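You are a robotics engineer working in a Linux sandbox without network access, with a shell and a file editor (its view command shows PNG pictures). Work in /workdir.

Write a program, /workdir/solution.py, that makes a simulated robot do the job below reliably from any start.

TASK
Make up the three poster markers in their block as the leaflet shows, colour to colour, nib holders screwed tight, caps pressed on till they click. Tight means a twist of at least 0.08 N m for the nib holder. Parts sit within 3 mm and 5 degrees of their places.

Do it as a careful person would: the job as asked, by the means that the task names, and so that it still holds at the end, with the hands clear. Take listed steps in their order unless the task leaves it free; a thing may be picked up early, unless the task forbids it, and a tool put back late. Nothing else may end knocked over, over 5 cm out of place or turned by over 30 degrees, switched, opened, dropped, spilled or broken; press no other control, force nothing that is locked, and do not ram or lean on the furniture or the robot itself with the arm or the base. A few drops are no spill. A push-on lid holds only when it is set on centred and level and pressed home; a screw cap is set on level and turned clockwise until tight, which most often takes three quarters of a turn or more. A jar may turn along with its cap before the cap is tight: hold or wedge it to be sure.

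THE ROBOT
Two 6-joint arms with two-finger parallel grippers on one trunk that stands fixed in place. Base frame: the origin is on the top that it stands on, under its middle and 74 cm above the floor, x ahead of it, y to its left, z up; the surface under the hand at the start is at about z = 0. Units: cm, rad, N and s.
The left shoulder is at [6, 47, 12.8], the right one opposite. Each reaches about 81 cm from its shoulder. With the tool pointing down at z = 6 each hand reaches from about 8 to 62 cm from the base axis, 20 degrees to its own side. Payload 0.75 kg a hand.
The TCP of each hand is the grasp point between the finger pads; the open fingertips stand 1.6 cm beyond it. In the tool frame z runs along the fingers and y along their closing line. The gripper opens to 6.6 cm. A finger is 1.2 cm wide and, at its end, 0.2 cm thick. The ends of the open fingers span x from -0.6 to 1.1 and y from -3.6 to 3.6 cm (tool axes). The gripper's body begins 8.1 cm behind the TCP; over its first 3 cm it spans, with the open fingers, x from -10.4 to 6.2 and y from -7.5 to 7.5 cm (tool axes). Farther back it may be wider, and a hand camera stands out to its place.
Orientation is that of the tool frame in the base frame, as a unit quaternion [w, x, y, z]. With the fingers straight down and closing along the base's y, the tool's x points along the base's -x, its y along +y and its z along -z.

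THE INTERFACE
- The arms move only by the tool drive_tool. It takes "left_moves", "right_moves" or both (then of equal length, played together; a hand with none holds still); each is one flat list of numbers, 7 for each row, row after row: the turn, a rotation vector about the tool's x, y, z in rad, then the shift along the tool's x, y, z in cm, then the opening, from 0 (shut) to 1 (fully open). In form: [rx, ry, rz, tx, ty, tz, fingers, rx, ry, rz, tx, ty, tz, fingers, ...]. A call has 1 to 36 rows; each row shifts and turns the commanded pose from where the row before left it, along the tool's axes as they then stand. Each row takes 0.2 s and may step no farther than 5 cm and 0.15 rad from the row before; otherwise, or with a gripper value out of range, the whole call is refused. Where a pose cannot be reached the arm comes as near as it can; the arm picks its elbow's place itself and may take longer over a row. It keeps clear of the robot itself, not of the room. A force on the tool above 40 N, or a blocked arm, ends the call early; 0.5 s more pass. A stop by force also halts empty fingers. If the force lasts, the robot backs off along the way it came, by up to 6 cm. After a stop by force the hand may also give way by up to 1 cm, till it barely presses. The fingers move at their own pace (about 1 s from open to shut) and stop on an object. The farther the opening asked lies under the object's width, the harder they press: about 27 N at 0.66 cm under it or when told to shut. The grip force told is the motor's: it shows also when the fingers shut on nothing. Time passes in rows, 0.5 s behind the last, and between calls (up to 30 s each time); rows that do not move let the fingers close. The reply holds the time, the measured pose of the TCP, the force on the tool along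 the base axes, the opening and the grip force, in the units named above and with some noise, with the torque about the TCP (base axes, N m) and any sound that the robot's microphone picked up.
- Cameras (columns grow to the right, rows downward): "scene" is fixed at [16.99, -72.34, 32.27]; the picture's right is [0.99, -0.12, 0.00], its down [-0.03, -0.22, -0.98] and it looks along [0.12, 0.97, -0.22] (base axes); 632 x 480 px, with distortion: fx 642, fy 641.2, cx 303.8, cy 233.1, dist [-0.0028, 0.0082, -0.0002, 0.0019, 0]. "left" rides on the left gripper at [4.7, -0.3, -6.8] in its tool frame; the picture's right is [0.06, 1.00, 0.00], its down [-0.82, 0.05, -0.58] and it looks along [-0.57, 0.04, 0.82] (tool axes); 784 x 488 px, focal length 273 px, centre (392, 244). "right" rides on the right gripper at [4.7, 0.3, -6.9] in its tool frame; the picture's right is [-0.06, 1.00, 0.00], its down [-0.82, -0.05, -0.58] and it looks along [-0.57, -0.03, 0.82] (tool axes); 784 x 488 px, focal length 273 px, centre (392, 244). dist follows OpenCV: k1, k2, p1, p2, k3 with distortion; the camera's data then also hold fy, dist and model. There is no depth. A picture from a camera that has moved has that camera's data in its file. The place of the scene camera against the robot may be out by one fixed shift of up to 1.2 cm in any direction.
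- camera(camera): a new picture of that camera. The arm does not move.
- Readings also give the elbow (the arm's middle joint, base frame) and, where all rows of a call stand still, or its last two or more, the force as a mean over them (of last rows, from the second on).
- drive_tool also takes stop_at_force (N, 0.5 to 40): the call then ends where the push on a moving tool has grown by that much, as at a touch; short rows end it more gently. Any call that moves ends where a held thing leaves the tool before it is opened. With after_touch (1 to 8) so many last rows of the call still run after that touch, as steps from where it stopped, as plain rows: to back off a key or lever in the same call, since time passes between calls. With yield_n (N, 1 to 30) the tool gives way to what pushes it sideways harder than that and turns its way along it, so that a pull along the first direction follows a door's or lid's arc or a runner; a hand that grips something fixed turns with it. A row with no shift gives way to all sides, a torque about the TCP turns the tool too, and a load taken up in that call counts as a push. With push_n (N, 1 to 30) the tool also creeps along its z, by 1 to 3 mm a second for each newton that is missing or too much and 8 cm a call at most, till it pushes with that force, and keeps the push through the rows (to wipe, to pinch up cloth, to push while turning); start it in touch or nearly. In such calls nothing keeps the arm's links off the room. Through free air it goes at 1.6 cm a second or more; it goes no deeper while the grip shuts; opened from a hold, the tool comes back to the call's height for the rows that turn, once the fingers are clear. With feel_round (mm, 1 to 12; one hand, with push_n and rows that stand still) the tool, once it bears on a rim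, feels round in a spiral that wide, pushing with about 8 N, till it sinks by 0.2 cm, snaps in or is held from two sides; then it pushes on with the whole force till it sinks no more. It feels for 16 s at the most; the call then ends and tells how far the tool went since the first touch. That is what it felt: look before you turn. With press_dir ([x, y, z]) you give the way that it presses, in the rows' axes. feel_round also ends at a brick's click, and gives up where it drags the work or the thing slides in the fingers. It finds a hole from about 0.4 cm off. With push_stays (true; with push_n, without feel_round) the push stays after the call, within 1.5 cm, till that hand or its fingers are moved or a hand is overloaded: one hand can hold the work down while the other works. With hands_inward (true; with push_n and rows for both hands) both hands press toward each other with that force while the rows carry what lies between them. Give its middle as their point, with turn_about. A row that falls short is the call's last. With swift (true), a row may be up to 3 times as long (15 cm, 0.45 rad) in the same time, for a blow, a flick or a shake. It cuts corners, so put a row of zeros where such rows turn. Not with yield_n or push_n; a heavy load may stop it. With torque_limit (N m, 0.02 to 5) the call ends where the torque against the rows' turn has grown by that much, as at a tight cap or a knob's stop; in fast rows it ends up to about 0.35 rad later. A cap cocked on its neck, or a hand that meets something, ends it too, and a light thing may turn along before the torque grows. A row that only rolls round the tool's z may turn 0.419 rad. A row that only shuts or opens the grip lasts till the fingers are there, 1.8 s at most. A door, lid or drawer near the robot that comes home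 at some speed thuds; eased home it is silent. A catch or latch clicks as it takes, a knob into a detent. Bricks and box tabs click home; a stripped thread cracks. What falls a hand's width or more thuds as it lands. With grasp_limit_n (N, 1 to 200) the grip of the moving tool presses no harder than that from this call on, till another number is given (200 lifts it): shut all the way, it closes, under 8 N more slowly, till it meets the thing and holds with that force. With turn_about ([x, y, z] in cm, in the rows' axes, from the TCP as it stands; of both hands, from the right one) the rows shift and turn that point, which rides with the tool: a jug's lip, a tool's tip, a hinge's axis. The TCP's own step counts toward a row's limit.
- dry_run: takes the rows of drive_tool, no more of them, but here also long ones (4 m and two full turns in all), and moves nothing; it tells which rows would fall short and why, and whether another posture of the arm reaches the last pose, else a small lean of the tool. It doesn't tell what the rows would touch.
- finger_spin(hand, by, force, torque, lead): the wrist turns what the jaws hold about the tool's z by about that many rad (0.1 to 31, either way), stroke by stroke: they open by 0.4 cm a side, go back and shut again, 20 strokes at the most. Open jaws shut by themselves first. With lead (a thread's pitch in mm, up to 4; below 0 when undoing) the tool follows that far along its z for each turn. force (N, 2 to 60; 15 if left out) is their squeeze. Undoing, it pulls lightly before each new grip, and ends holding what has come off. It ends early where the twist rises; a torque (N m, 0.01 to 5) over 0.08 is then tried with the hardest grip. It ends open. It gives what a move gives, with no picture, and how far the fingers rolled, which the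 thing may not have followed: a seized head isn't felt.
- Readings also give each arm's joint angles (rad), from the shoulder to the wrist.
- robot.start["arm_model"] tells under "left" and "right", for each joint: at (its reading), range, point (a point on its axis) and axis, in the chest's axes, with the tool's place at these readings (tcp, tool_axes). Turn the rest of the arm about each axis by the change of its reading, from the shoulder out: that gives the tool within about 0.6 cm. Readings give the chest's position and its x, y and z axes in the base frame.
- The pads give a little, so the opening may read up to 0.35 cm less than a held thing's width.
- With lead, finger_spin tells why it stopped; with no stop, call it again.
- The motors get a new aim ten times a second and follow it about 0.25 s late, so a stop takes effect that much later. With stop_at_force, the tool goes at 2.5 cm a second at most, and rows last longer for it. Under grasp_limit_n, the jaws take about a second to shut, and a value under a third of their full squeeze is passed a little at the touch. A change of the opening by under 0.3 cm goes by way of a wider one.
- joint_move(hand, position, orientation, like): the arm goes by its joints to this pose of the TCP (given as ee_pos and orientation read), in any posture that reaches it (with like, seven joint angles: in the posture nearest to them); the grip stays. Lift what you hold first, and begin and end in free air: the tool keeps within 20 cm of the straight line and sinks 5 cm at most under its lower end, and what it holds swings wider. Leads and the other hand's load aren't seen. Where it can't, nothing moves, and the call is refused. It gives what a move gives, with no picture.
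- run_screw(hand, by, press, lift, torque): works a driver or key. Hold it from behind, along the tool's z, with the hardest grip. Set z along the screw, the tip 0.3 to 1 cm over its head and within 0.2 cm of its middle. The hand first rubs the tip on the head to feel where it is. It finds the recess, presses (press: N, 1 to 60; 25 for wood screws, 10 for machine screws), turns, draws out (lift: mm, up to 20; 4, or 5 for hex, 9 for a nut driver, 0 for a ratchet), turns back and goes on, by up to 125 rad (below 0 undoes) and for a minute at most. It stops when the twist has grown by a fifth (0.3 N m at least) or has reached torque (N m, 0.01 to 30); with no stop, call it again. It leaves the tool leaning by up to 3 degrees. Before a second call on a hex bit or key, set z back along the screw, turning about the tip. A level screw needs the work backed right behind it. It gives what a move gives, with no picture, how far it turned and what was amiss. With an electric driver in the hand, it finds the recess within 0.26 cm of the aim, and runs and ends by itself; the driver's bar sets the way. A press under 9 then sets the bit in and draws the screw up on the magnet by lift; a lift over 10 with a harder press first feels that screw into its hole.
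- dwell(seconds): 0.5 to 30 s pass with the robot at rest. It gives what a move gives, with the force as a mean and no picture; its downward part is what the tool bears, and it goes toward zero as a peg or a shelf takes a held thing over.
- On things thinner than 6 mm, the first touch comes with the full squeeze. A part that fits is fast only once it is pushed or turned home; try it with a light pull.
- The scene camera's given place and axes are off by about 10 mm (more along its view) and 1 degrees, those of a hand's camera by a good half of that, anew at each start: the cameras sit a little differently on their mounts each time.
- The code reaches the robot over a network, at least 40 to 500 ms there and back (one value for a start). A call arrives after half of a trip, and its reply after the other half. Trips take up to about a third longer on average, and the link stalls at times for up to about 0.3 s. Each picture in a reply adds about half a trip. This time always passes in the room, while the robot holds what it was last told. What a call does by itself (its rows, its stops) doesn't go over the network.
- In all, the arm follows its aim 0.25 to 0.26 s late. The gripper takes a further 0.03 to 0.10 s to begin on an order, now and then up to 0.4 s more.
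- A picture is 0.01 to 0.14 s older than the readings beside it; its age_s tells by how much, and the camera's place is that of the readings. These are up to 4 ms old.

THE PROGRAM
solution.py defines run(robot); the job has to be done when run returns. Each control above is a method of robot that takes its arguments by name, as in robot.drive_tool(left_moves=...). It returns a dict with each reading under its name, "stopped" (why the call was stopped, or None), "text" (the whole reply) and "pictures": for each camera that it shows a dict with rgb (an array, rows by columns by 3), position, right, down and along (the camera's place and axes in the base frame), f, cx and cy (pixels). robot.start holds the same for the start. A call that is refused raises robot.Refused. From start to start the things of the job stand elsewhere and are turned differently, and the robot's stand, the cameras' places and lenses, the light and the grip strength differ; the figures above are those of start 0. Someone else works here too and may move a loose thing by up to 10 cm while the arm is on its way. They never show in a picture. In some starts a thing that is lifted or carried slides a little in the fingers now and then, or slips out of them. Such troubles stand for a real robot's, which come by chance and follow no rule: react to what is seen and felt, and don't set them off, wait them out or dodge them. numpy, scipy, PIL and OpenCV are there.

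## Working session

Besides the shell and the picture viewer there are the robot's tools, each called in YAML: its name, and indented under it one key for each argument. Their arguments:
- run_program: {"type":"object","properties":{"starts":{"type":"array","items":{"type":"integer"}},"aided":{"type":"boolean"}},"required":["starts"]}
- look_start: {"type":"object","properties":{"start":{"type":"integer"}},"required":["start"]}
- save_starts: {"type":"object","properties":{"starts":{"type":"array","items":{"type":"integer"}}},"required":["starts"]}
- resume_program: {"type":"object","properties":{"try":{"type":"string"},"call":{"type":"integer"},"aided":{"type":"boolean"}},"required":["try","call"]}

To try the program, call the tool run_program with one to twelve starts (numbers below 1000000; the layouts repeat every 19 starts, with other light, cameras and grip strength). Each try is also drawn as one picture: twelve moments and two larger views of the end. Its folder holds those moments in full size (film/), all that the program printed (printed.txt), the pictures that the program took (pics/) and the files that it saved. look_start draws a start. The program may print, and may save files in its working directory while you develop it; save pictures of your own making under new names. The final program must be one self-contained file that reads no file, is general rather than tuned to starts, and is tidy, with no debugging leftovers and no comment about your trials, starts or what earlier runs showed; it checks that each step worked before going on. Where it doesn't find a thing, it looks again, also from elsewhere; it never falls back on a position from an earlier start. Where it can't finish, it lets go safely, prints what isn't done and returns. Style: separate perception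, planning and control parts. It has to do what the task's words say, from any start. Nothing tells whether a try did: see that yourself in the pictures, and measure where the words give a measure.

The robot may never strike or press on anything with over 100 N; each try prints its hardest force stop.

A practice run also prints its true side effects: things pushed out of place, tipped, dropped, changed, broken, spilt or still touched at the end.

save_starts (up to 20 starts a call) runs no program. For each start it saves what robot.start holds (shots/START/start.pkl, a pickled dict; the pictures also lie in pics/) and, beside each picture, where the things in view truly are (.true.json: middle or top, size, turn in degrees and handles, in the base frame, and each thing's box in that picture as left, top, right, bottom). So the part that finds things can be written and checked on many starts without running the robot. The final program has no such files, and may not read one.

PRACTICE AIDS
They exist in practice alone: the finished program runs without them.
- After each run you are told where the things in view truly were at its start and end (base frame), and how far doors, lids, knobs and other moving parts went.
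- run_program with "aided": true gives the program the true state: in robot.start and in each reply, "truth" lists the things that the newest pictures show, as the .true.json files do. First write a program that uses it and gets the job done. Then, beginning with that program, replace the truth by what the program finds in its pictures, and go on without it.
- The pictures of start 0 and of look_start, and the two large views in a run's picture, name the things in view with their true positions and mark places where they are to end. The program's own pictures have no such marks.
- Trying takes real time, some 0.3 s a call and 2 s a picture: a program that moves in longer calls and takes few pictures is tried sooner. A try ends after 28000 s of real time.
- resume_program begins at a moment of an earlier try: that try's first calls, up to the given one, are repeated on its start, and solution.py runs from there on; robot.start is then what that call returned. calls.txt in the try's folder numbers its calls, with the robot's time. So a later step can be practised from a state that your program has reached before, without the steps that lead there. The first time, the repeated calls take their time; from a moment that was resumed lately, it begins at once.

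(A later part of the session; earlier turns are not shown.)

View /tmp/m121.png

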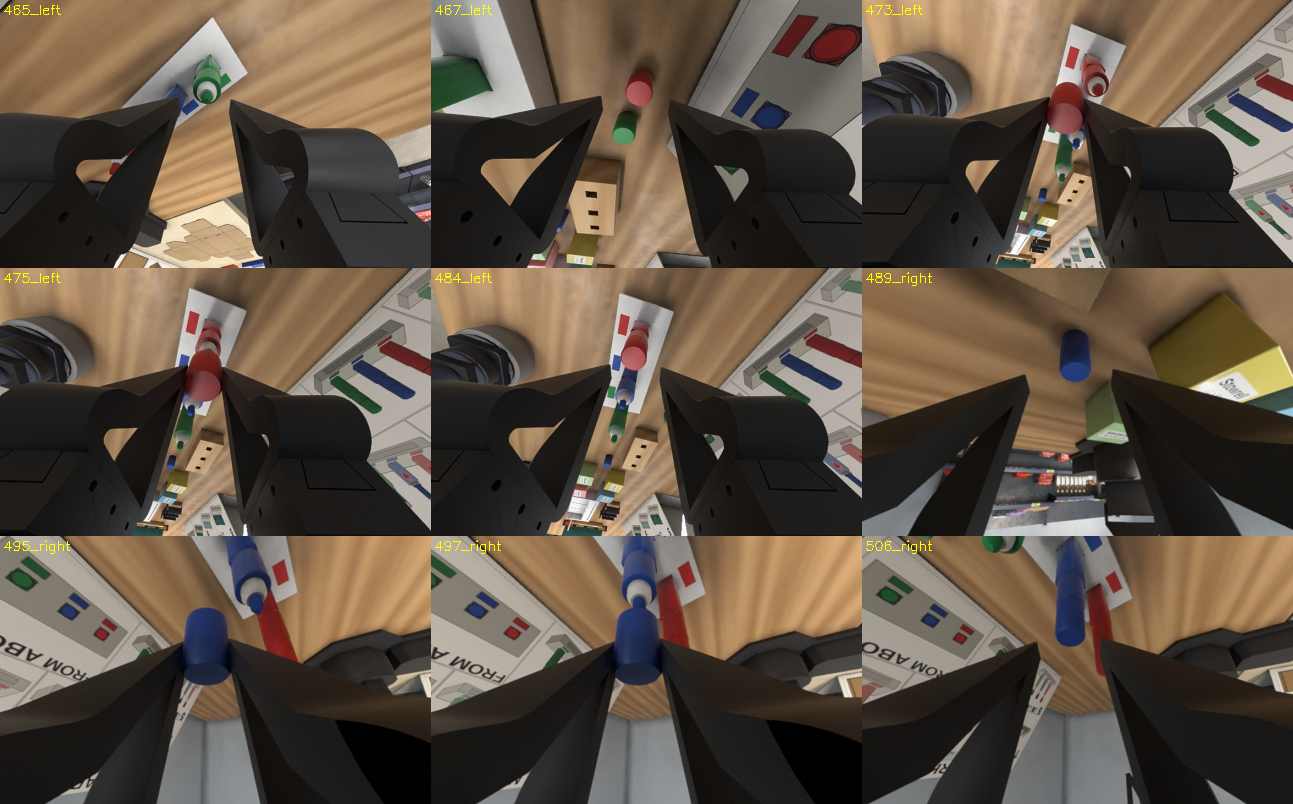

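```bash
cd /workdir && cat src/h_hands.py
```

```text
# ======================================================================
# Control: moving, looking, picking up and putting down
# ======================================================================

class Setback(Exception):
    """A step did not work out; the job makes things safe, looks again and tries anew."""


class Hands:
    """Both arms in the scene, and the skills that all steps share."""

    def __init__(self, robot):
        self.robot = robot
        self.arms = [Arm(robot, side) for side in ("left", "right")]
        self.chains = [arm.chain for arm in self.arms]
        self.scene = Scene(robot_solids(self.chains))
        self.busy = self.arms[0]
        self.turns = dict.fromkeys(COLOURS, 0.0)

    def other(self, arm):
        return self.arms[1 - self.arms.index(arm)]

    def room_for(self, arm, *without):
        other = self.other(arm)
        return self.scene.room(arm.held, other.held, *without).plus(arm_solids(other.chain, other.q))

    def hand(self, arm):
        """Balls that fill the hand and what it holds."""
        if arm.held:
            return np.vstack([hand_balls(arm.width), part_balls(arm.held.shape, arm.grasp)])
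        return hand_balls(max(arm.width, arm.opening * FULL_OPENING))

    def look(self, arm):
        return arm.shoot().view()

    def drive(self, arm, path, **options):
        done = arm.follow(path, **options)
        self.check_hold(arm)
        if not done:
            raise Setback(f"the {arm.side} arm was stopped")

    def check_hold(self, arm):
        part = arm.held
        if part and arm.width < part.shape.radius:
            arm.held = None
            self.scene.forget(part)
            raise Setback(f"the {part} slipped out of the fingers")

    def way(self, arm, goal):
        """Joint angles that lead round everything to a pose or to a posture, or None."""
        q = posture(arm.chain, goal) if goal.ndim == 2 else goal
        if q is None:
            return None
        room, hand, home = self.room_for(arm), self.hand(arm), home_posture(arm.chain)
        options = ([route(arm.chain, a, b, room, hand, margin) for a, b in zip(stops, stops[1:])]
                   for margin in (2.0, 0.7) for stops in ((arm.q, q), (arm.q, home, q)))
        legs = next(filter(all, options), None)
        return legs and paced(arm.chain, sum(legs, [arm.q]), room, hand)

    def travel(self, arm, goal):
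        path = self.way(arm, goal)
        if path is None:
            raise Setback(f"the {arm.side} arm has no free way")
        self.drive(arm, path)

    def slide(self, arm, goal, within=None, step=3.0, **options):
        """Moves the tool straight to a pose, and again till it is within so many cm of it."""
        for _ in range(3 if within else 1):
            path = arm.line(goal, step)
            if path:
                self.drive(arm, path, **options)
            miss = norm(arm.tool[:3, 3] - goal[:3, 3])
            if within and miss < within:
                break
        if path is None or (within and miss > 0.9):
            raise Setback(f"the {arm.side} arm does not reach")

    def park(self, arm):
        home = home_posture(arm.chain)
        if np.abs(arm.q - home).max() > 0.15:
            self.travel(arm, home)

    def approach(self, stance):
        """Brings the open fingers before a stance, with the other arm out of the way."""
        arm = self.busy = stance.grip.arm
        self.park(self.other(arm))
        arm.opening = stance.opening / FULL_OPENING
        self.travel(arm, backed(stance.tool, APPROACH))
        return arm

    def get_clear(self, arm):
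        """Lets go of all that the hand does not carry, and draws it back and up."""
        def go(*goals):
            paths = [path for path in map(arm.line, goals) if path and room.arm_clearance(arm.chain, path[-1], hand) > least]
            if paths:
                self.drive(arm, paths[0])

        room, hand = self.room_for(arm), self.hand(arm)
        least = min(room.arm_clearance(arm.chain, arm.q, hand) - 0.3, 0.5)
        if not arm.held:
            arm.grip(max(arm.width, 3.6), grasp_limit_n=200)
        if not arm.held and arm.tool[2, 3] < 20:
            go(backed(arm.tool, APPROACH))
        if arm.tool[2, 3] < 26:
            go(*[shifted(arm.tool, lift * Z) for lift in (10, 6, 3)])

    def tour(self, arm, further):
        """Shots of the table from several places."""
        self.park(self.other(arm))
        arm.opening, shots = float(not arm.held), []
        for tool in survey_poses(arm.chain, further):
            path = self.way(arm, tool)
            if path:
                self.drive(arm, path)
                shots.append(arm.shoot())
        return shots

    def survey(self):
        """Calibrates cameras and arms, and finds the block, the parts and what is in the way."""
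        scene, shots = self.scene, [Shot(arm, self.robot.start["pictures"][arm.side]) for arm in self.arms]
        scene.clutter = [solid(pose((25, 0, 6)), (25, 38, 7))]
        for arm in self.arms:
            arm.grip(FULL_OPENING / 2)
        narrow = [arm.shoot() for arm in self.arms]
        for further in (False, True):
            for arm, extra in zip(self.arms, narrow):
                shots += self.tour(arm, further)
                pictures = [(shot.picture, shot.width) for shot in [s for s in shots if s.arm is arm][1:4] + [extra]]
                arm.mount = fit_mount(pictures, arm.given_mount, fit_mount(pictures[:1], arm.given_mount)[0])[0]
            if self.place_block(shots):
                views, scene.clutter, scene.parts = [shot.view() for shot in shots], [], {}
                scene.clutter = find_clutter(views, scene.room())
                scene.parts = find_parts(views, ALL_PARTS, scene.room())
                if not scene.missing() and min(part.score for part in scene.parts.values()) > SURE:
                    break
        if scene.block is None:
            raise Setback("the block was not found")
        scene.holder = holder_pose(scene.parts.values())

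    def place_block(self, shots):
        scene, fits = self.scene, []
        for shot in shots:
            view = shot.view()
            fit = find_block(view, view.hidden)
            if fit:
                shot.block = inv(view.camera) @ fit.pose, np.linalg.inv(fit.info)
                fits.append((fit, read_tags(view, fit.pose, view.hidden)))
        fits.sort(key=lambda f: -f[0].sigma[:3].max())
        colours = {slot: colour for _, tags in fits for slot, colour in tags.items()}
        if len(set(colours.values())) < 3:
            return False
        scene.slots = {colour: slot for slot, colour in colours.items()}
        scene.block = calibrate(self.arms, shots, levelled(fits[-1][0].pose))
        for arm in self.arms:
            arm.balance = arm.balance * white_balance([shot.view() for shot in shots if shot.arm is arm], scene.block)
            arm.table_tint = table_tint([shot.view() for shot in shots if shot.arm is arm])
        return True

    def search(self):
        """Looks over the table till the block and all parts are found again, or there is no other view."""
        scene, shots, found = self.scene, [], False
        for further in (False, True):
            for arm in (self.busy, self.other(self.busy)):
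                shots += self.tour(arm, further)
                views = [shot.view() for shot in shots]
                found = scene.seek_block(views)
                if found:
                    scene.seek_parts(views, [arm.held for arm in self.arms])
                    if not scene.missing():
                        return
        if not found:
            raise Setback("the block was not found")

    def pick(self, part, stance, rise):
        """Grips a part as planned, after a last look at it, and lifts it."""
        arm, grip = self.approach(stance), stance.grip
        frame = self.sight_loose(arm, part) @ inv(part.frame) @ stance.part
        if part.kind != "barrel" and part.upright:
            frame = pose(frame[:3, 3], rot(align(stance.part[:3, 2], frame[:3, 2])) @ stance.part[:3, :3])
        tool, part.frame, arm.hold = frame @ grip.tool, frame, grip
        self.slide(arm, backed(tool, 2.2))
        self.slide(arm, tool, within=0.18)
        grasp = inv(arm.tool) @ frame
        self.close_on(arm, part)
        arm.held, arm.grasp = part, shifted(grasp, -apply(grasp, grip.height * Z)[1] * Y)
        self.slide(arm, shifted(arm.tool, rise * Z), step=1.5)

    def close_on(self, arm, part, **options):
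        arm.grip(0, **options)
        if abs(arm.width + 0.15 - 2 * part.shape.radius) > 0.3:
            self.scene.forget(part)
            raise Setback(f"the fingers did not close on the {part}")

    def sight_loose(self, arm, part):
        """The exact pose of a part that should be before the fingers."""
        view, room = self.look(arm), self.scene.room(part)
        fit = fit_loose(view, part, room, (24, 16, 10, 6, 4, 2))
        if fit.share * paint(view, part.at(fit.pose), room)[0] < (0.15 if part.kind == "cartridge" else 0.4):
            self.scene.forget(part)
            raise Setback(f"the {part} is not where it was")
        return fit.pose

    def sight_held(self, arm, view):
        """Renews the held part's pose in the fingers."""
        fit = fit_held(view, arm.held, arm.tool, arm.grasp)
        if fit.share > 0.3:
            arm.grasp = inv(arm.tool) @ fit.pose

    def release(self, arm, opening):
        """Eases off, opens the fingers and draws them back from the part."""
        part = arm.held
        part.frame, arm.held = arm.tool @ arm.grasp, None
        arm.send([arm.reading.copy()])
        arm.grip(opening)
        self.slide(arm, shifted(backed(arm.tool, APPROACH), 0.3 * Z))

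    def put_down(self, arm, stance):
        part = arm.held
        self.travel(arm, shifted(stance.part @ inv(arm.grasp), 2.5 * Z))
        self.sight_held(arm, self.look(arm))
        tool = stance.part @ inv(arm.grasp)
        self.slide(arm, shifted(tool, 0.8 * Z))
        self.slide(arm, shifted(tool, -0.25 * Z), step=0.4, learn=False)
        self.release(arm, stance.opening)
        part.frame = pose(part.frame[:3, 3] * [1, 1, 0] + stance.part[2, 3] * Z, stance.part)
        part.frame = settled(self.sight_loose(arm, part), part.frame)


class Fitting:
    """Guides a held part by sight onto the axis of its marker and down into its place."""

    def __init__(self, hands, stance):
        self.hands, self.scene, self.stance, self.arm = hands, hands.scene, stance, stance.grip.arm
        self.part, self.rule = self.arm.held, RULES[stance.grip.kind]
        self.axis = self.scene.axis(self.part.colour)
        self.turn, self.away = inv(self.axis) @ stance.part, np.cross(stance.tool[:3, 1], Z)

    @property
    def foot(self):
        return apply(inv(self.axis), (self.arm.tool @ self.arm.grasp)[:3, 3] - self.rule.bias * self.away)

    def over(self, height, bias=0.0):
        """The tool's pose that has the foot at this height on the axis, the part as upright as the arm can."""
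        arm, planned = self.arm, self.stance.tool
        foot = shifted(self.axis @ pose(height * Z, self.turn), (self.rule.bias + bias) * self.away)
        for share in (1.0, 0.6, 0.3, 0.0):
            tool = pose(foot[:3, 3], between(planned, foot @ inv(arm.grasp), share)) @ pose(-arm.grasp[:3, 3])
            if posture(arm.chain, tool) is not None:
                break
        return tool

    def watch(self, first=False):
        """Renews the part's pose in the fingers and that of the axis; tells whether the axis was seen."""
        scene, colour, view = self.scene, self.part.colour, self.hands.look(self.arm)
        self.hands.sight_held(self.arm, view)
        block = scene.sight_block(view, scene.block) if first or self.part.kind == "barrel" else None
        if block:
            scene.move_block(block.pose)
            self.axis = block.pose @ inv(scene.block) @ scene.axis(colour)
        if self.part.kind == "barrel":
            return bool(block)
        marker = fit_marker(view, scene, colour, levelled(self.axis), 0.5 if first else 0.15, self.part)
        seen = marker.share > 0.35 and marker.count > 22
        self.axis = marker.pose if seen else self.axis
        return seen

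    def come_near(self):
        hands, arm, mouth = self.hands, self.arm, self.rule.mouth
        marks = [[x, y, mouth - depth] for depth in (0, 2) for x, y in ((1, 0), (0, 1), (-1, 0), (0, -1))]
        if self.part.kind == "barrel":
            marks = [[x, y, mouth + 0.2] for x in (-1.4, 1.4) for y in (-3.6, -2.0, -1.2, 1.2, 4.0)]
        tool, marker = self.over(mouth + 1.4), self.scene.marker(self.part.colour)
        for goal in lookouts(arm.chain, hands.room_for(arm, *marker), tool, hands.hand(arm),
                             lambda at: part_solids(self.part.shape, at @ arm.grasp), apply(self.axis, marks)) or [tool]:
            hands.travel(arm, goal)
            if self.watch(first=True):
                return
        raise Setback(f"the place for the {self.part} is not where it was")

    def insert(self):
        """Aims anew, and then a little nearer or farther, till the part goes in all the way."""
        hands, arm, mouth = self.hands, self.arm, self.rule.mouth
        for bias in (0, 0, -0.15, 0.15, -0.3, 0.3):
            hands.slide(arm, self.over(mouth + 1.3), within=0.4)
            self.watch()
            if self.enter(bias) and self.lower(bias):
                return
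            hands.slide(arm, shifted(arm.tool, (mouth + 0.7 - self.foot[2]) * Z), step=0.7, learn=False)
        raise Setback(f"the {self.part} does not go in")

    def enter(self, bias):
        hands, arm, mouth = self.hands, self.arm, self.rule.mouth
        hands.slide(arm, self.over(mouth + 0.35, bias), within=0.08)
        hands.slide(arm, self.over(mouth - 0.7, bias), step=0.3, learn=False)
        if self.part.kind == "barrel" and self.foot[2] > mouth - 0.4:
            arm.push(6, feel_round=4)
            hands.check_hold(arm)
            self.axis = self.axis @ pose(self.foot * [1, 1, 0] - bias * self.axis[:3, :3].T @ self.away)
        return self.foot[2] < mouth - 0.4

    def lower(self, bias):
        hands, arm, end = self.hands, self.arm, self.stance.part[2, 3]
        if self.part.kind == "nib holder":
            end = NECK_TOP
            hands.slide(arm, self.over(end + 0.55, bias), within=0.08)
        hands.slide(arm, self.over(end - 0.25, bias), step=float(np.clip((self.foot[2] - end) / 5, 0.3, 1)), learn=False)
        down = self.foot[2] < max(self.rule.mouth - 1.5, end + 0.6)
        if down and self.part.kind == "cap" and not arm.clicked:
            hands.slide(arm, self.over(end - 0.9, bias), step=0.3, learn=False)
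        return down


SCREW_GRIP, TIGHT_TWIST = 20.0, 0.16
FEWEST_TURNS, FREE_TURNS, MOST_TURNS = 2.3, 2.75, 5.5
STEPS_PER_TURN = 2 * np.pi / SWEEP_STEP


class Screwing:
    """Turns a nib holder stroke by stroke along a clockwise path of the fingers round it.

    Fingers that slip on a tight nib holder would roll it out of the grip. So the strokes are quick only
    while the thread runs free; then they go in small steps, and the twist is read after each.
    """

    def __init__(self, hands, stance, nib, path):
        if len(path) < 6:
            raise Setback(f"there is no room to turn the {nib}")
        self.hands, self.arm, self.opening, self.nib, self.path = hands, stance.grip.arm, stance.opening, nib, np.array(path)
        self.first, self.last = self.index, len(path) - 1
        self.pace = 2.8 if self.arm.tool[2, 2] < -0.99 else 0.95
        self.idle_twists = [0.05]

    @property
    def index(self):
        return nearest(self.path, self.arm.q)

    def onward(self, steps, pace):
        """Joint angles that lead so many steps along the path from where the arm is, pace steps apart at most."""
        places = self.index + np.linspace(0, steps, int(abs(steps) / pace) + 2)
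        angles = np.stack([np.interp(places, np.arange(self.last + 1), joint) for joint in self.path.T], 1)
        return list(self.arm.q + angles[1:] - angles[0])

    def wind(self, end):
        """Turns the open fingers to a place on the path, and centres them."""
        arm, goal = self.arm, self.arm.chain.forward(self.path[end])
        if end != self.index:
            self.hands.drive(arm, self.onward(end - self.index, self.pace), learn=False, swift=True)
        if norm(arm.tool[:2, 3] - goal[:2, 3]) > 0.15 or abs(arm.tool[2, 3] - goal[2, 3]) > 0.35:
            self.hands.slide(arm, goal, within=0.18)

    def stroke(self, turns, turning):
        """Grips, has turning(steps) turn by so much at the most, and lets go; tells whether the twist ended it."""
        steps = int(np.sign(turns) * min(np.ceil(abs(turns) * STEPS_PER_TURN), self.last))
        start = int(np.clip(self.index, -min(steps, 0), self.last - max(steps, 0)))
        self.wind(start)
        self.hands.close_on(self.arm, self.nib, grasp_limit_n=SCREW_GRIP)
        stiff = turning(steps)
        self.hands.turns[self.nib.colour] += (self.index - start) / STEPS_PER_TURN
        self.arm.grip(self.opening, grasp_limit_n=200)
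        if stiff is None:
            raise Setback(f"the fingers lost the {self.nib}")
        return stiff

    def quickly(self, steps):
        arm, path = self.arm, self.onward(steps, self.pace)
        if not arm.follow(path + path[-1:] * 2, rest=False, learn=False, swift=True, torque_limit=TIGHT_TWIST / 2):
            return "torque" in arm.reply["stopped"] or None
        self.idle_twists.append(arm.torque[2])
        return False

    def gently(self, steps):
        arm = self.arm
        for q in self.onward(steps, 0.75):
            twists, limit = [], np.median(self.idle_twists[:9]) + TIGHT_TWIST
            while len(twists) < 3 and (not twists or np.mean(twists) > limit):
                if not arm.follow([q] * 3, rest=False, learn=False) or arm.width < 1.6 * self.nib.shape.radius:
                    return None
                twists.append(arm.torque[2])
            if np.mean(twists) > limit:
                return True
            self.idle_twists.append(twists[0])
        return False

    def tighten(self):
        """Tells whether the nib holder has become tight."""
        turns, colour = self.hands.turns, self.nib.colour
        while turns[colour] < MOST_TURNS:
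            free = FREE_TURNS - turns[colour]
            if (free < 0.05 or self.stroke(free, self.quickly)) and self.stroke(0.45 if free < 0.05 else 0.12, self.gently):
                return True
        return False

    def loosen(self):
        """Turns back a little, so that a nib holder that sits askew can drop onto its thread."""
        self.stroke(-0.5, self.quickly)
```

```bash
cd /workdir && cat src/e_scene.py src/d_finding.py
```

```text
# ======================================================================
# Perception: what stands where
# ======================================================================

ALL_PARTS = [(kind, colour) for kind in SHAPES for colour in COLOURS]
SURE = 0.5


class Part:
    """One piece of a marker; its frame has its origin at the foot and z along its axis."""

    def __init__(self, kind, colour, frame):
        self.kind, self.colour, self.frame, self.shape = kind, colour, frame, SHAPES[kind]
        self.placed, self.fast, self.score = False, False, 0.0

    def __str__(self):
        return f"{self.colour} {self.kind}"

    @property
    def key(self):
        return self.kind, self.colour

    @property
    def middle(self):
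        return apply(self.frame, self.shape.height / 2 * Z)

    @property
    def upright(self):
        return bool(self.frame[2, 2] > 0.5)

    @property
    def in_holder(self):
        return self.kind == "cartridge" and self.upright and not self.placed

    def at(self, frame):
        return Part(self.kind, self.colour, frame)

    def solids(self):
        return part_solids(self.shape, self.frame)

    def outline(self, view, room):
        """The edges that a view can show of the part, in the part's frame."""
        eye = view.camera[:3, 3]
        return self.shape.outline(apply(inv(self.frame), eye), self.colour).without(
            lambda points: room.hides(apply(self.frame, points), eye))


class Scene:
    """The block, the parts whose places are known, and the other things on the table."""

    def __init__(self, fixed):
        self.fixed, self.clutter = fixed, []
        self.block, self.holder = None, None
        self.slots, self.parts = {}, {}

    def room(self, *without):
        solids = self.fixed + self.clutter
        for frame, size in ((self.block, BLOCK_SIZE), (self.holder, HOLDER_SIZE)):
            if frame is not None:
                solids = solids + [solid(frame @ pose(size[2] / 2 * Z), size / 2)]
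        return Room(solids + [s for part in self.parts.values() if part not in without for s in part.solids()])

    def missing(self):
        return [key for key in ALL_PARTS if key not in self.parts]

    def forget(self, part):
        self.parts.pop(part.key, None)

    def marker(self, colour):
        """The parts of one colour that are in their places, from the barrel up."""
        return [part for kind in SHAPES for part in [self.parts.get((kind, colour))] if part and part.placed]

    def empty_slots(self):
        return [slot for colour, slot in self.slots.items() if not self.marker(colour)]

    def axis(self, colour):
        """The frame on the table's level whose z is the axis of a marker."""
        return self.block @ pose(self.slots[colour] * SOCKET_PITCH * X)

    def place(self, part, height):
        part.placed, part.frame = True, self.axis(part.colour) @ pose(height * Z)
        self.parts[part.key] = part

    def move_block(self, block):
        self.block = levelled(block)
        for part in self.parts.values():
            if part.placed:
                self.place(part, part.frame[2, 3])

    def behind_markers(self, view, block):
        """The pixels that the markers hide if the block is at this pose."""
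        hulls = [apply(part.frame, hull) for part in self.parts.values() if part.placed for hull in part.shape.hulls()]
        return view.cover(hulls, block @ inv(self.block))

    def sight_block(self, view, guess):
        """The fit of the block near a guess, or None if it is not there."""
        hidden = view.hidden | self.behind_markers(view, guess)
        fit = fit_block(view, guess, hidden, self.empty_slots(), level=True)
        return fit if fit and all(self.slots[c] == slot for slot, c in read_tags(view, fit.pose, hidden).items()) else None

    def seek_block(self, views):
        """Finds the block anew, wherever it stands; tells whether it was found."""
        fits = [self.sight_block(view, self.block) for view in views]
        if not any(fits):
            rough = [find_block(view, view.hidden, self.empty_slots(), lambda at: self.behind_markers(view, at)) for view in views]
            fits = [self.sight_block(view, levelled(fit.pose)) for view, fit in zip(views, rough) if fit]
        if any(fits):
            self.move_block(max(filter(None, fits), key=lambda fit: fit.share * fit.count).pose)
        return any(fits)

    def seek_parts(self, views, held):
        """Finds the loose parts anew, on the table or else on the block or the holder."""
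        loose = [part for part in self.parts.values() if not part.placed and part not in held]
        for view in views:
            view.hidden = view.hidden | self.behind_markers(view, self.block)
        holder, self.holder = self.holder, None
        room = self.room(*loose, *held)
        found = find_parts(views, [part.key for part in loose] + self.missing(), room)
        moved = {key: part for key, part in found.items() if part.score > (0.9 if key in self.parts else SURE)
                 and not (key in self.parts and alike(part, self.parts[key]))}
        self.parts.update(moved)
        self.holder = holder_pose(self.parts.values(), holder) if any(part.in_holder for part in moved.values()) else holder
        if self.missing():
            found = find_parts(views, self.missing(), self.room(*held), (BLOCK_SIZE[2], HOLDER_SIZE[2]))
            self.parts.update({key: part for key, part in found.items() if part.score > SURE and self.borne(part)})

    def borne(self, part):
        """Whether something lies right under a part."""
        return self.room(part).distances(part.middle[None] - (part.shape.height / 2 if part.upright else part.shape.radius) * Z).min() < 0.5


def fit_loose(view, part, room, reaches=(14, 10, 6, 4, 2), stray=(0.8, 0.8, 0.2)):
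    """Fits a part that rests on the table or in the holder."""
    frame, middle, outline = part.frame, part.middle, part.outline(view, room)
    lean = 0.025 if part.in_holder else 0.008
    return Fit([(view, view.hidden)], lambda x: shifted(turned(frame, x[3:], middle), x[:3]), lambda eye, k: outline,
               [*stray, lean, lean, 0.15], reaches)


def fit_held(view, part, tool, grasp):
    """Fits a part between the fingers; grasp is its last known pose in the tool frame.

    The tops of the long parts lie in the hand's shade and their feet mirror the table, so any edge counts there.
    """
    def attempt(outline, reaches, x=None, lean=0.1, stray=0.3):
        return Fit([(view, view.fingers)], lambda y: tool @ twist(y) @ grasp, lambda eye, k: outline,
                   np.r_[stray, 0.05, stray, 0.12 * stray, lean, 0.12 * stray], reaches, x)

    eye = apply(inv(tool @ grasp), view.camera[:3, 3])
    coloured, plain = part.shape.outline(eye, part.colour), part.shape.outline(eye, "any", "any")
    if part.kind == "barrel":
        kept = attempt(plain, (6, 4, 2), lean=0.015, stray=0.1)
        slid = attempt(plain, (3, 2, 2), attempt(coloured, (24, 14, 10, 6, 4, 2)).x)
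        return slid if slid.count > kept.count + 7 else kept
    if part.kind != "cartridge":
        return attempt(coloured, (14, 10, 6, 4, 2), lean=0.015 if part.kind == "cap" else 0.1)
    middle = coloured.without(lambda points: np.abs(points[:, 2] - 7.6) > 2.65)
    x = attempt(middle, (20, 14, 10, 6, 4, 2), lean=0.003).x
    ends = plain.without(lambda points: np.abs(points[:, 2] - 7.6) < 2.65)
    foot = ends.without(lambda points: points[:, 2] > 0)
    whole = middle.include(ends).include(foot).include(foot)
    fits = [attempt(whole, (3, 2, 2), x + [0, 0, 0, 0, lean, 0]) for lean in np.arange(-4, 5) * 1.2 * DEG]
    return max(fits, key=lambda fit: fit.share - abs(fit.x[4]))


def fit_marker(view, scene, colour, axis, stray=0.5, held=None):
    """Fits the axis of a marker, as far as that is made up, starting from a guess."""
    marker, top, outline = scene.marker(colour), pose(NECK_TOP * Z), Outline()
    room, eye = scene.room(held, *marker), apply(inv(axis), view.camera[:3, 3])
    for k, part in enumerate(marker):
        if part.kind != "cartridge":
            lift = part.frame[2, 3]
            shown = Outline().include(part.shape.outline(eye - lift * Z, colour), lift)
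            for upper in marker[k + 1:]:
                foot = upper.frame[2, 3] * Z
                shown = shown.without(lambda points: ~upper.shape.in_sight(points - foot, eye - foot))
            outline.include(shown.without(lambda points: room.hides(apply(axis, points), view.camera[:3, 3])))
    return Fit([(view, view.hidden)], lambda x: axis @ top @ twist(x) @ inv(top), lambda eye, k: outline,
               [stray, stray, 0.1, 0.008, 0.008, 0.04], (16, 12) * (stray > 0.3) + (8, 5, 3, 2))


def table_tint(views):
    """The colour of the table, as one camera shows it."""
    grid = np.stack(np.meshgrid(np.arange(10, 42.0), np.arange(-30, 40.0), [0.0]), -1).reshape(-1, 3)
    levels = np.vstack([view.lookup(view.levels(), uv[shown]) for view in views for uv, shown in [view.shows(grid)]])
    return np.median(-np.diff(levels, axis=1), 0)


def leaning_board(cells):
    """The solid for a leaflet that stands on these cells of the table, facing the robot."""
    ys = np.unique(cells[:, 1])
    front = np.array([[cells[cells[:, 1] == y, 0].min(), y] for y in ys])
    slopes = [(b[0] - a[0]) / (b[1] - a[1]) for a, b in zip(front, front[12:])]
    frame = level_pose(0, 0, -np.arctan(np.median(slopes)) if slopes else 0.0)
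    x, y = (front @ frame[:2, :2]).T
    along = y[np.abs(x - np.median(x)) < 1.5]
    foot = frame @ pose((np.median(x) - 0.7, (along.min() + along.max()) / 2, 0), rot(LEAFLET_LEAN * Y))
    return solid(foot @ pose((7, 0, LEAFLET_LENGTH / 2)), (7, np.ptp(along) / 2 + 1, LEAFLET_LENGTH / 2))


def find_clutter(views, known):
    """Solids for the bulky things that are not in the known room: all that no view sees the table through."""
    step = 0.5
    grid = np.stack(np.meshgrid(np.arange(0, 68, step), np.arange(-56, 56, step), np.arange(9.0), indexing="ij"), -1)
    seen, free = np.zeros((2, *grid.shape[:3]), bool)
    for view in views:
        uv, shown = view.shows(grid)
        shown &= np.linalg.norm(grid - view.camera[:3, 3], axis=-1) < 65
        seen |= shown
        free |= shown & (view.lookup(cv2.erode(view.layer("table"), np.ones((3, 3))), uv) > 0.5)
    heights, cells = np.cumprod(~free, 2).sum(2) * seen[..., 0], grid[:, :, 0]
    apart = known.distances(cells.reshape(-1, 3) + Z).min(0).reshape(heights.shape) > 2.0
    bulky = cv2.morphologyEx(np.uint8(apart & (heights > 4)), cv2.MORPH_OPEN, cv2.getStructuringElement(cv2.MORPH_ELLIPSE, (7, 7)))
    count, labels = cv2.connectedComponents(bulky)
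    solids = []
    for k in range(1, count):
        mine = cells[labels == k][:, :2]
        if mine[:, 0].max() > 62 and mine[:, 0].min() > 30:
            solids.append(leaning_board(mine))
        else:
            (x, y), size, turn = cv2.minAreaRect(np.float32(mine))
            height = min(np.percentile(heights[labels == k], 25) - 0.5, 8)
            solids.append(solid(level_pose(x, y, turn * DEG), (size[0] / 2 + 0.5, size[1] / 2 + 0.5, height)))
    return solids


def paint(view, part, room):
    """How well the picture's colours fit a part, from 0 to 1, and how much of the part is in sight."""
    eye = view.camera[:3, 3]
    local, patches = apply(inv(part.frame), eye), part.shape.patches
    facing = np.sum(patches[:, 3:6] * unit(local - patches[:, :3]), 1)
    patches, area = patches[facing > 0.1], (facing ** 2 * patches[:, 6])[facing > 0.1]
    area = area * part.shape.in_sight(patches[:, :3], local)
    points, white = apply(part.frame, patches[:, :3]), patches[:, 7] > 0
    uv, shown = view.shows(points)
    weight = area * shown * ~room.hides(points, eye)
    tinted = weight[~white] @ view.lookup(view.layer(part.colour), uv[~white]) / max(weight[~white].sum(), 1e-6)
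    whitened = (weight[white] @ view.lookup(view.layer("white"), uv[white]) + 0.035) / (weight[white].sum() + 0.15)
    fits = tinted * (0.3 + 0.7 * ramp(whitened, 0.1, 0.75)) if part.kind != "cap" else tinted
    return float(fits), float(weight.sum() / max(area.sum(), 1e-6))


def presence(view, part, room):
    """How surely a part shows in its place, from 0 to 1; of a cartridge only the head sticks out."""
    if part.kind != "cartridge":
        return paint(view, part, room)[0]
    outline = part.shape.outline(apply(inv(part.frame), view.camera[:3, 3]), part.colour, "any")
    head = outline.without(lambda points: points[:, 2] < 10.1)
    return Fit([(view, view.hidden)], lambda x: shifted(part.frame, x), lambda eye, k: head, [0.1] * 3, (5, 3, 2)).share


def guesses(view, blob, kind, colour, floors):
    """Ways in which a part of this kind could make a patch of colour."""
    shape = SHAPES[kind]
    tinted = shape.patches[shape.patches[:, 7] == 0]
    middle = np.average(tinted[:, 2], weights=tinted[:, 6])
    blob = blob[::max(len(blob) // 150, 1)]
    frames = []
    for floor in floors:
        spots = view.on_level(blob, floor + shape.radius)[:, :2]
        main = heading(np.linalg.eigh(np.cov(spots.T))[1][:, 1])
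        for yaw in main + np.arange(0, 2 * np.pi, np.pi if shape.height > 8 else np.pi / 4):
            centre = spots.mean(0) + (shape.height / 2 - middle) * np.array([np.cos(yaw), np.sin(yaw)])
            frames.append(shifted(lying_pose(shape, centre, yaw), floor * Z))
        if kind != "cartridge":
            spot = view.on_level(blob, floor + middle).mean(0)
            frames += [level_pose(*spot[:2], yaw, floor) for yaw in ((0, 0.5, 1.0) if kind == "barrel" else (0,))]
    if kind == "cartridge":
        outward = view.on_level(blob, 0) - view.camera[:3, 3]
        top = blob[np.argsort(np.linalg.norm(outward, axis=1))[-max(len(blob) // 8, 1):]].mean(0)
        frames += [level_pose(*view.on_level(uv, z)[:2], 0, HOLDER_FLOOR) for uv, z in ((top, 10.0), (blob.mean(0), 7.5))]
    return [Part(kind, colour, frame) for frame in frames]


def sightings(view, wanted, room, floors=(0.0,)):
    """Everything in one view that may be a wanted (kind, colour), as (score, part, how exact)."""
    def around(part):
        return room.plus([solid(pose(part.frame[:3, 3] * [1, 1, 0]), (2, 2, HOLDER_SIZE[2]))]) if part.in_holder else room

    def looks(part, blob):
        fits, share = paint(view, part, around(part))
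        covered = view.lookup(view.cover(part.shape.hulls(), part.frame, 1), blob).mean()
        return fits * covered * ramp(share, 0.2, 0.5) * (1.0 if part.upright != (part.kind == "barrel") else 0.8)

    found, eye = [], view.camera[:3, 3]
    for colour in {colour for _, colour in wanted}:
        for blob in view.blobs((view.layer(colour) > 0.5) & ~view.hidden, 40):
            spot = view.on_level(blob.mean(0), 4.5)
            if norm(spot - eye) > 55 or room.hides(view.on_level(blob[::len(blob) // 20], 7.0), eye).all():
                continue
            ranked = []
            for kind in [kind for kind, c in wanted if c == colour]:
                options = [(looks(part, blob), part) for part in guesses(view, blob, kind, colour, floors)
                           if -2 < part.middle[0] < 62 and abs(part.middle[1]) < 56]
                for upright in (True, False):
                    ranked += sorted((o for o in options if o[1].upright == upright), key=lambda o: -o[0])[:2 - upright]
            for score, part in sorted(ranked, key=lambda o: -o[0])[:4]:
                if score > 0.15:
                    fit = fit_loose(view, part, around(part), (6, 4, 2), (1.2, 1.2, 0.03))
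                    part.frame = fit.pose
                    score = fit.share * looks(part, blob) * ramp(fit.count, 5, 20)
                    if score > 0.2:
                        found.append((score, part, 1 / norm(part.middle - eye) ** 2))
    return found


def alike(a, b):
    return a.key == b.key and norm(a.middle - b.middle) < 1.8 and a.frame[:3, 2] @ b.frame[:3, 2] > 0.9


def find_parts(views, wanted, room, floors=(0.0,)):
    """The wanted parts that the views agree on, each with its score."""
    seen = [sightings(view, wanted, room, floors) for view in views]
    ranked = []
    for _, part, _ in (s for some in seen for s in some):
        groups = [[s for s in some if alike(s[1], part)] for some in seen]
        scores, parts, exact = zip(*[max(group, key=lambda s: s[0]) for group in groups if group])
        weights = np.array(scores) ** 2 * exact
        best = parts[int(np.argmax(weights))]
        shift = np.average([p.middle for p in parts], 0, weights) - best.middle
        merged = best.at(shifted(best.frame, shift))
        merged.score = float(np.sum(np.array(scores) ** 2))
        ranked.append(merged)
    found = {}
    for part in sorted(ranked, key=lambda part: -part.score):
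        if part.key not in found and all(Room(other.solids()).distances(part.middle[None]).min() > 0.3 for other in found.values()):
            found[part.key] = part
    return found


def holder_pose(parts, last=None):
    """The holder's pose from the cartridges that stand in it in a row; one alone is taken for its middle."""
    spots = np.array([part.middle[:2] for part in parts if part.in_holder])
    if len(spots) > 1:
        return level_pose(*spots.mean(0), heading(np.linalg.svd(spots - spots.mean(0))[2][0]))
    return pose(np.r_[spots[0], 0], last) if len(spots) else last


def white_balance(views, block):
    """Gains that make the top of the block grey, as one camera shows it."""
    points = apply(block, [[x, 2.6, BLOCK_SIZE[2]] for x in np.arange(-9, 9.1)])
    whites = np.vstack([view.lookup(view.image, uv[shown & (view.lookup(view.layer("white"), uv) > 0.5)])
                        for view in views for uv, shown in [view.shows(points)]])
    return np.median(whites[:, 1:2] / whites, 0) if len(whites) > 10 else np.ones(3)


# ======================================================================
# Perception: finding the fingers, the block and the parts in pictures
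# ======================================================================

def level_pose(x, y, yaw=0.0, z=0.0):
    return pose((x, y, z), rot(yaw * Z))


def levelled(frame):
    return level_pose(*frame[:2, 3], heading(frame[:3, 0]))


def lying_pose(shape, middle, yaw):
    axis = np.array([np.cos(yaw), np.sin(yaw), 0])
    return pose(np.r_[middle[:2], shape.radius] - shape.height / 2 * axis, np.c_[-Z, np.cross(axis, -Z), axis])


def settled(seen, resting):
    """The pose seen, with the height and the slope of a pose that rests on its support."""
    yaw = heading(seen[:3, 2]) - heading(resting[:3, 2]) if abs(resting[2, 2]) < 0.5 else swing(resting[:3, 0], seen[:3, 0], Z)
    return pose(np.r_[seen[:2, 3], resting[2, 3]], rot(yaw * Z) @ resting[:3, :3])


def fit_mount(pictures, given, near=None):
    """The camera's true pose on the tool, from (picture, finger opening) pairs."""
    sights = [(View(picture, np.eye(4)), None) for picture, _ in pictures]
    outlines = [finger_outline(width) for _, width in pictures]

    def attempt(x, reaches):
        return Fit(sights, lambda y: inv(given @ twist(y)), lambda eye, k: outlines[k],
                   [0.5, 0.5, 1.2, 0.012, 0.012, 0.012], reaches, x)

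    best = None if near is None else attempt(untwist(inv(given) @ near), (4, 2))
    for shift in [(0, 0, 0)] + [(a, b, c) for c in (0, -1.2, 1.2) for a in (0, -0.6, 0.6) for b in (0.6, -0.6, 0)]:
        if best is not None and best.share > 0.88:
            break
        fit = attempt(np.r_[shift, 0, 0, 0], (24, 16, 10, 6, 3, 2))
        best = fit if best is None or fit.share > best.share else best
    return inv(best.pose), best.share


def fit_block(view, guess, hidden, empty, level=False):
    """The block's pose, free or kept about level on the table; None if too little of it shows."""
    outline = block_outline(empty)
    spread = [1.5, 1.5, 0.12, 0.008, 0.008, 0.1] if level else [3, 3, 3, 0.15, 0.15, 0.15]
    fit = Fit([(view, hidden)], lambda x: guess @ twist(x), lambda eye, k: outline, spread, (20, 14) * level + (9, 6, 4, 2, 2))
    upright = angle(fit.pose[:3, 2], Z) < 12 * DEG and abs(fit.pose[2, 3]) < 4.5
    enough = fit.count > 40 or (level and fit.count > 24 and fit.sigma[:2].max() < 0.12)
    return fit if upright and enough and fit.share > 0.65 else None


def find_tags(view, hidden):
    """Coloured patches of about a tag's size that lie on white."""
    tags = []
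    for colour in COLOURS:
        for blob in view.blobs((view.layer(colour) > 0.5) & ~hidden, 14):
            centre = blob.mean(0)
            size = cv2.minAreaRect(np.float32(view.on_level(blob, BLOCK_SIZE[2])[:, :2]))[1]
            rim = cv2.convexHull(np.int32(blob))[:, 0] - centre
            rim = centre + rim + 3.5 * unit(rim)
            if 1.5 < max(size) < 4.4 and 0.6 < min(size) < 2.4 and view.lookup(view.layer("white"), rim).mean() > 0.45:
                tags.append((colour, centre))
    return tags


def find_block(view, hidden, empty=(-1, 0, 1), cover=None):
    """Searches the whole picture for the block; cover(pose) gives the pixels that its markers hide."""
    tags, eye, best = find_tags(view, hidden), view.camera[:3, 3], None
    for i, (colour_a, a) in enumerate(tags):
        for colour_b, b in tags[:i]:
            pa, pb = view.on_level(a, BLOCK_SIZE[2]), view.on_level(b, BLOCK_SIZE[2])
            for slot_a, slot_b in ((-1, 0), (0, 1), (0, -1), (1, 0), (-1, 1), (1, -1)):
                scale = SOCKET_PITCH * abs(slot_b - slot_a) / max(norm(pb - pa), 1e-6)
                if colour_a == colour_b or not 0.78 < scale < 1.28:
                    continue
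                rotation = rot(Z * heading((pb - pa) * (slot_b - slot_a)))
                guess = pose(eye + scale * (pa - eye) - rotation @ tag_centre(slot_a), rotation)
                fit = fit_block(view, guess, hidden | cover(guess) if cover else hidden, empty)
                if fit and (best is None or fit.count > best.count):
                    best = fit
                if best and best.share > 0.85 and best.count > 120:
                    return best
    return best


def read_tags(view, block, hidden):
    """The colour of each tag that shows, by slot."""
    seen = {}
    for slot in (-1, 0, 1):
        uv = view.project(apply(block, tag_centre(slot) + np.outer(np.linspace(-0.9, 0.9, 7), X)))
        uv = uv[view.inside(uv) & ~view.lookup(hidden, uv)]
        for colour in COLOURS:
            if len(uv) >= 4 and view.lookup(view.layer(colour), uv).mean() > 0.7:
                seen[slot] = colour
    return seen
```

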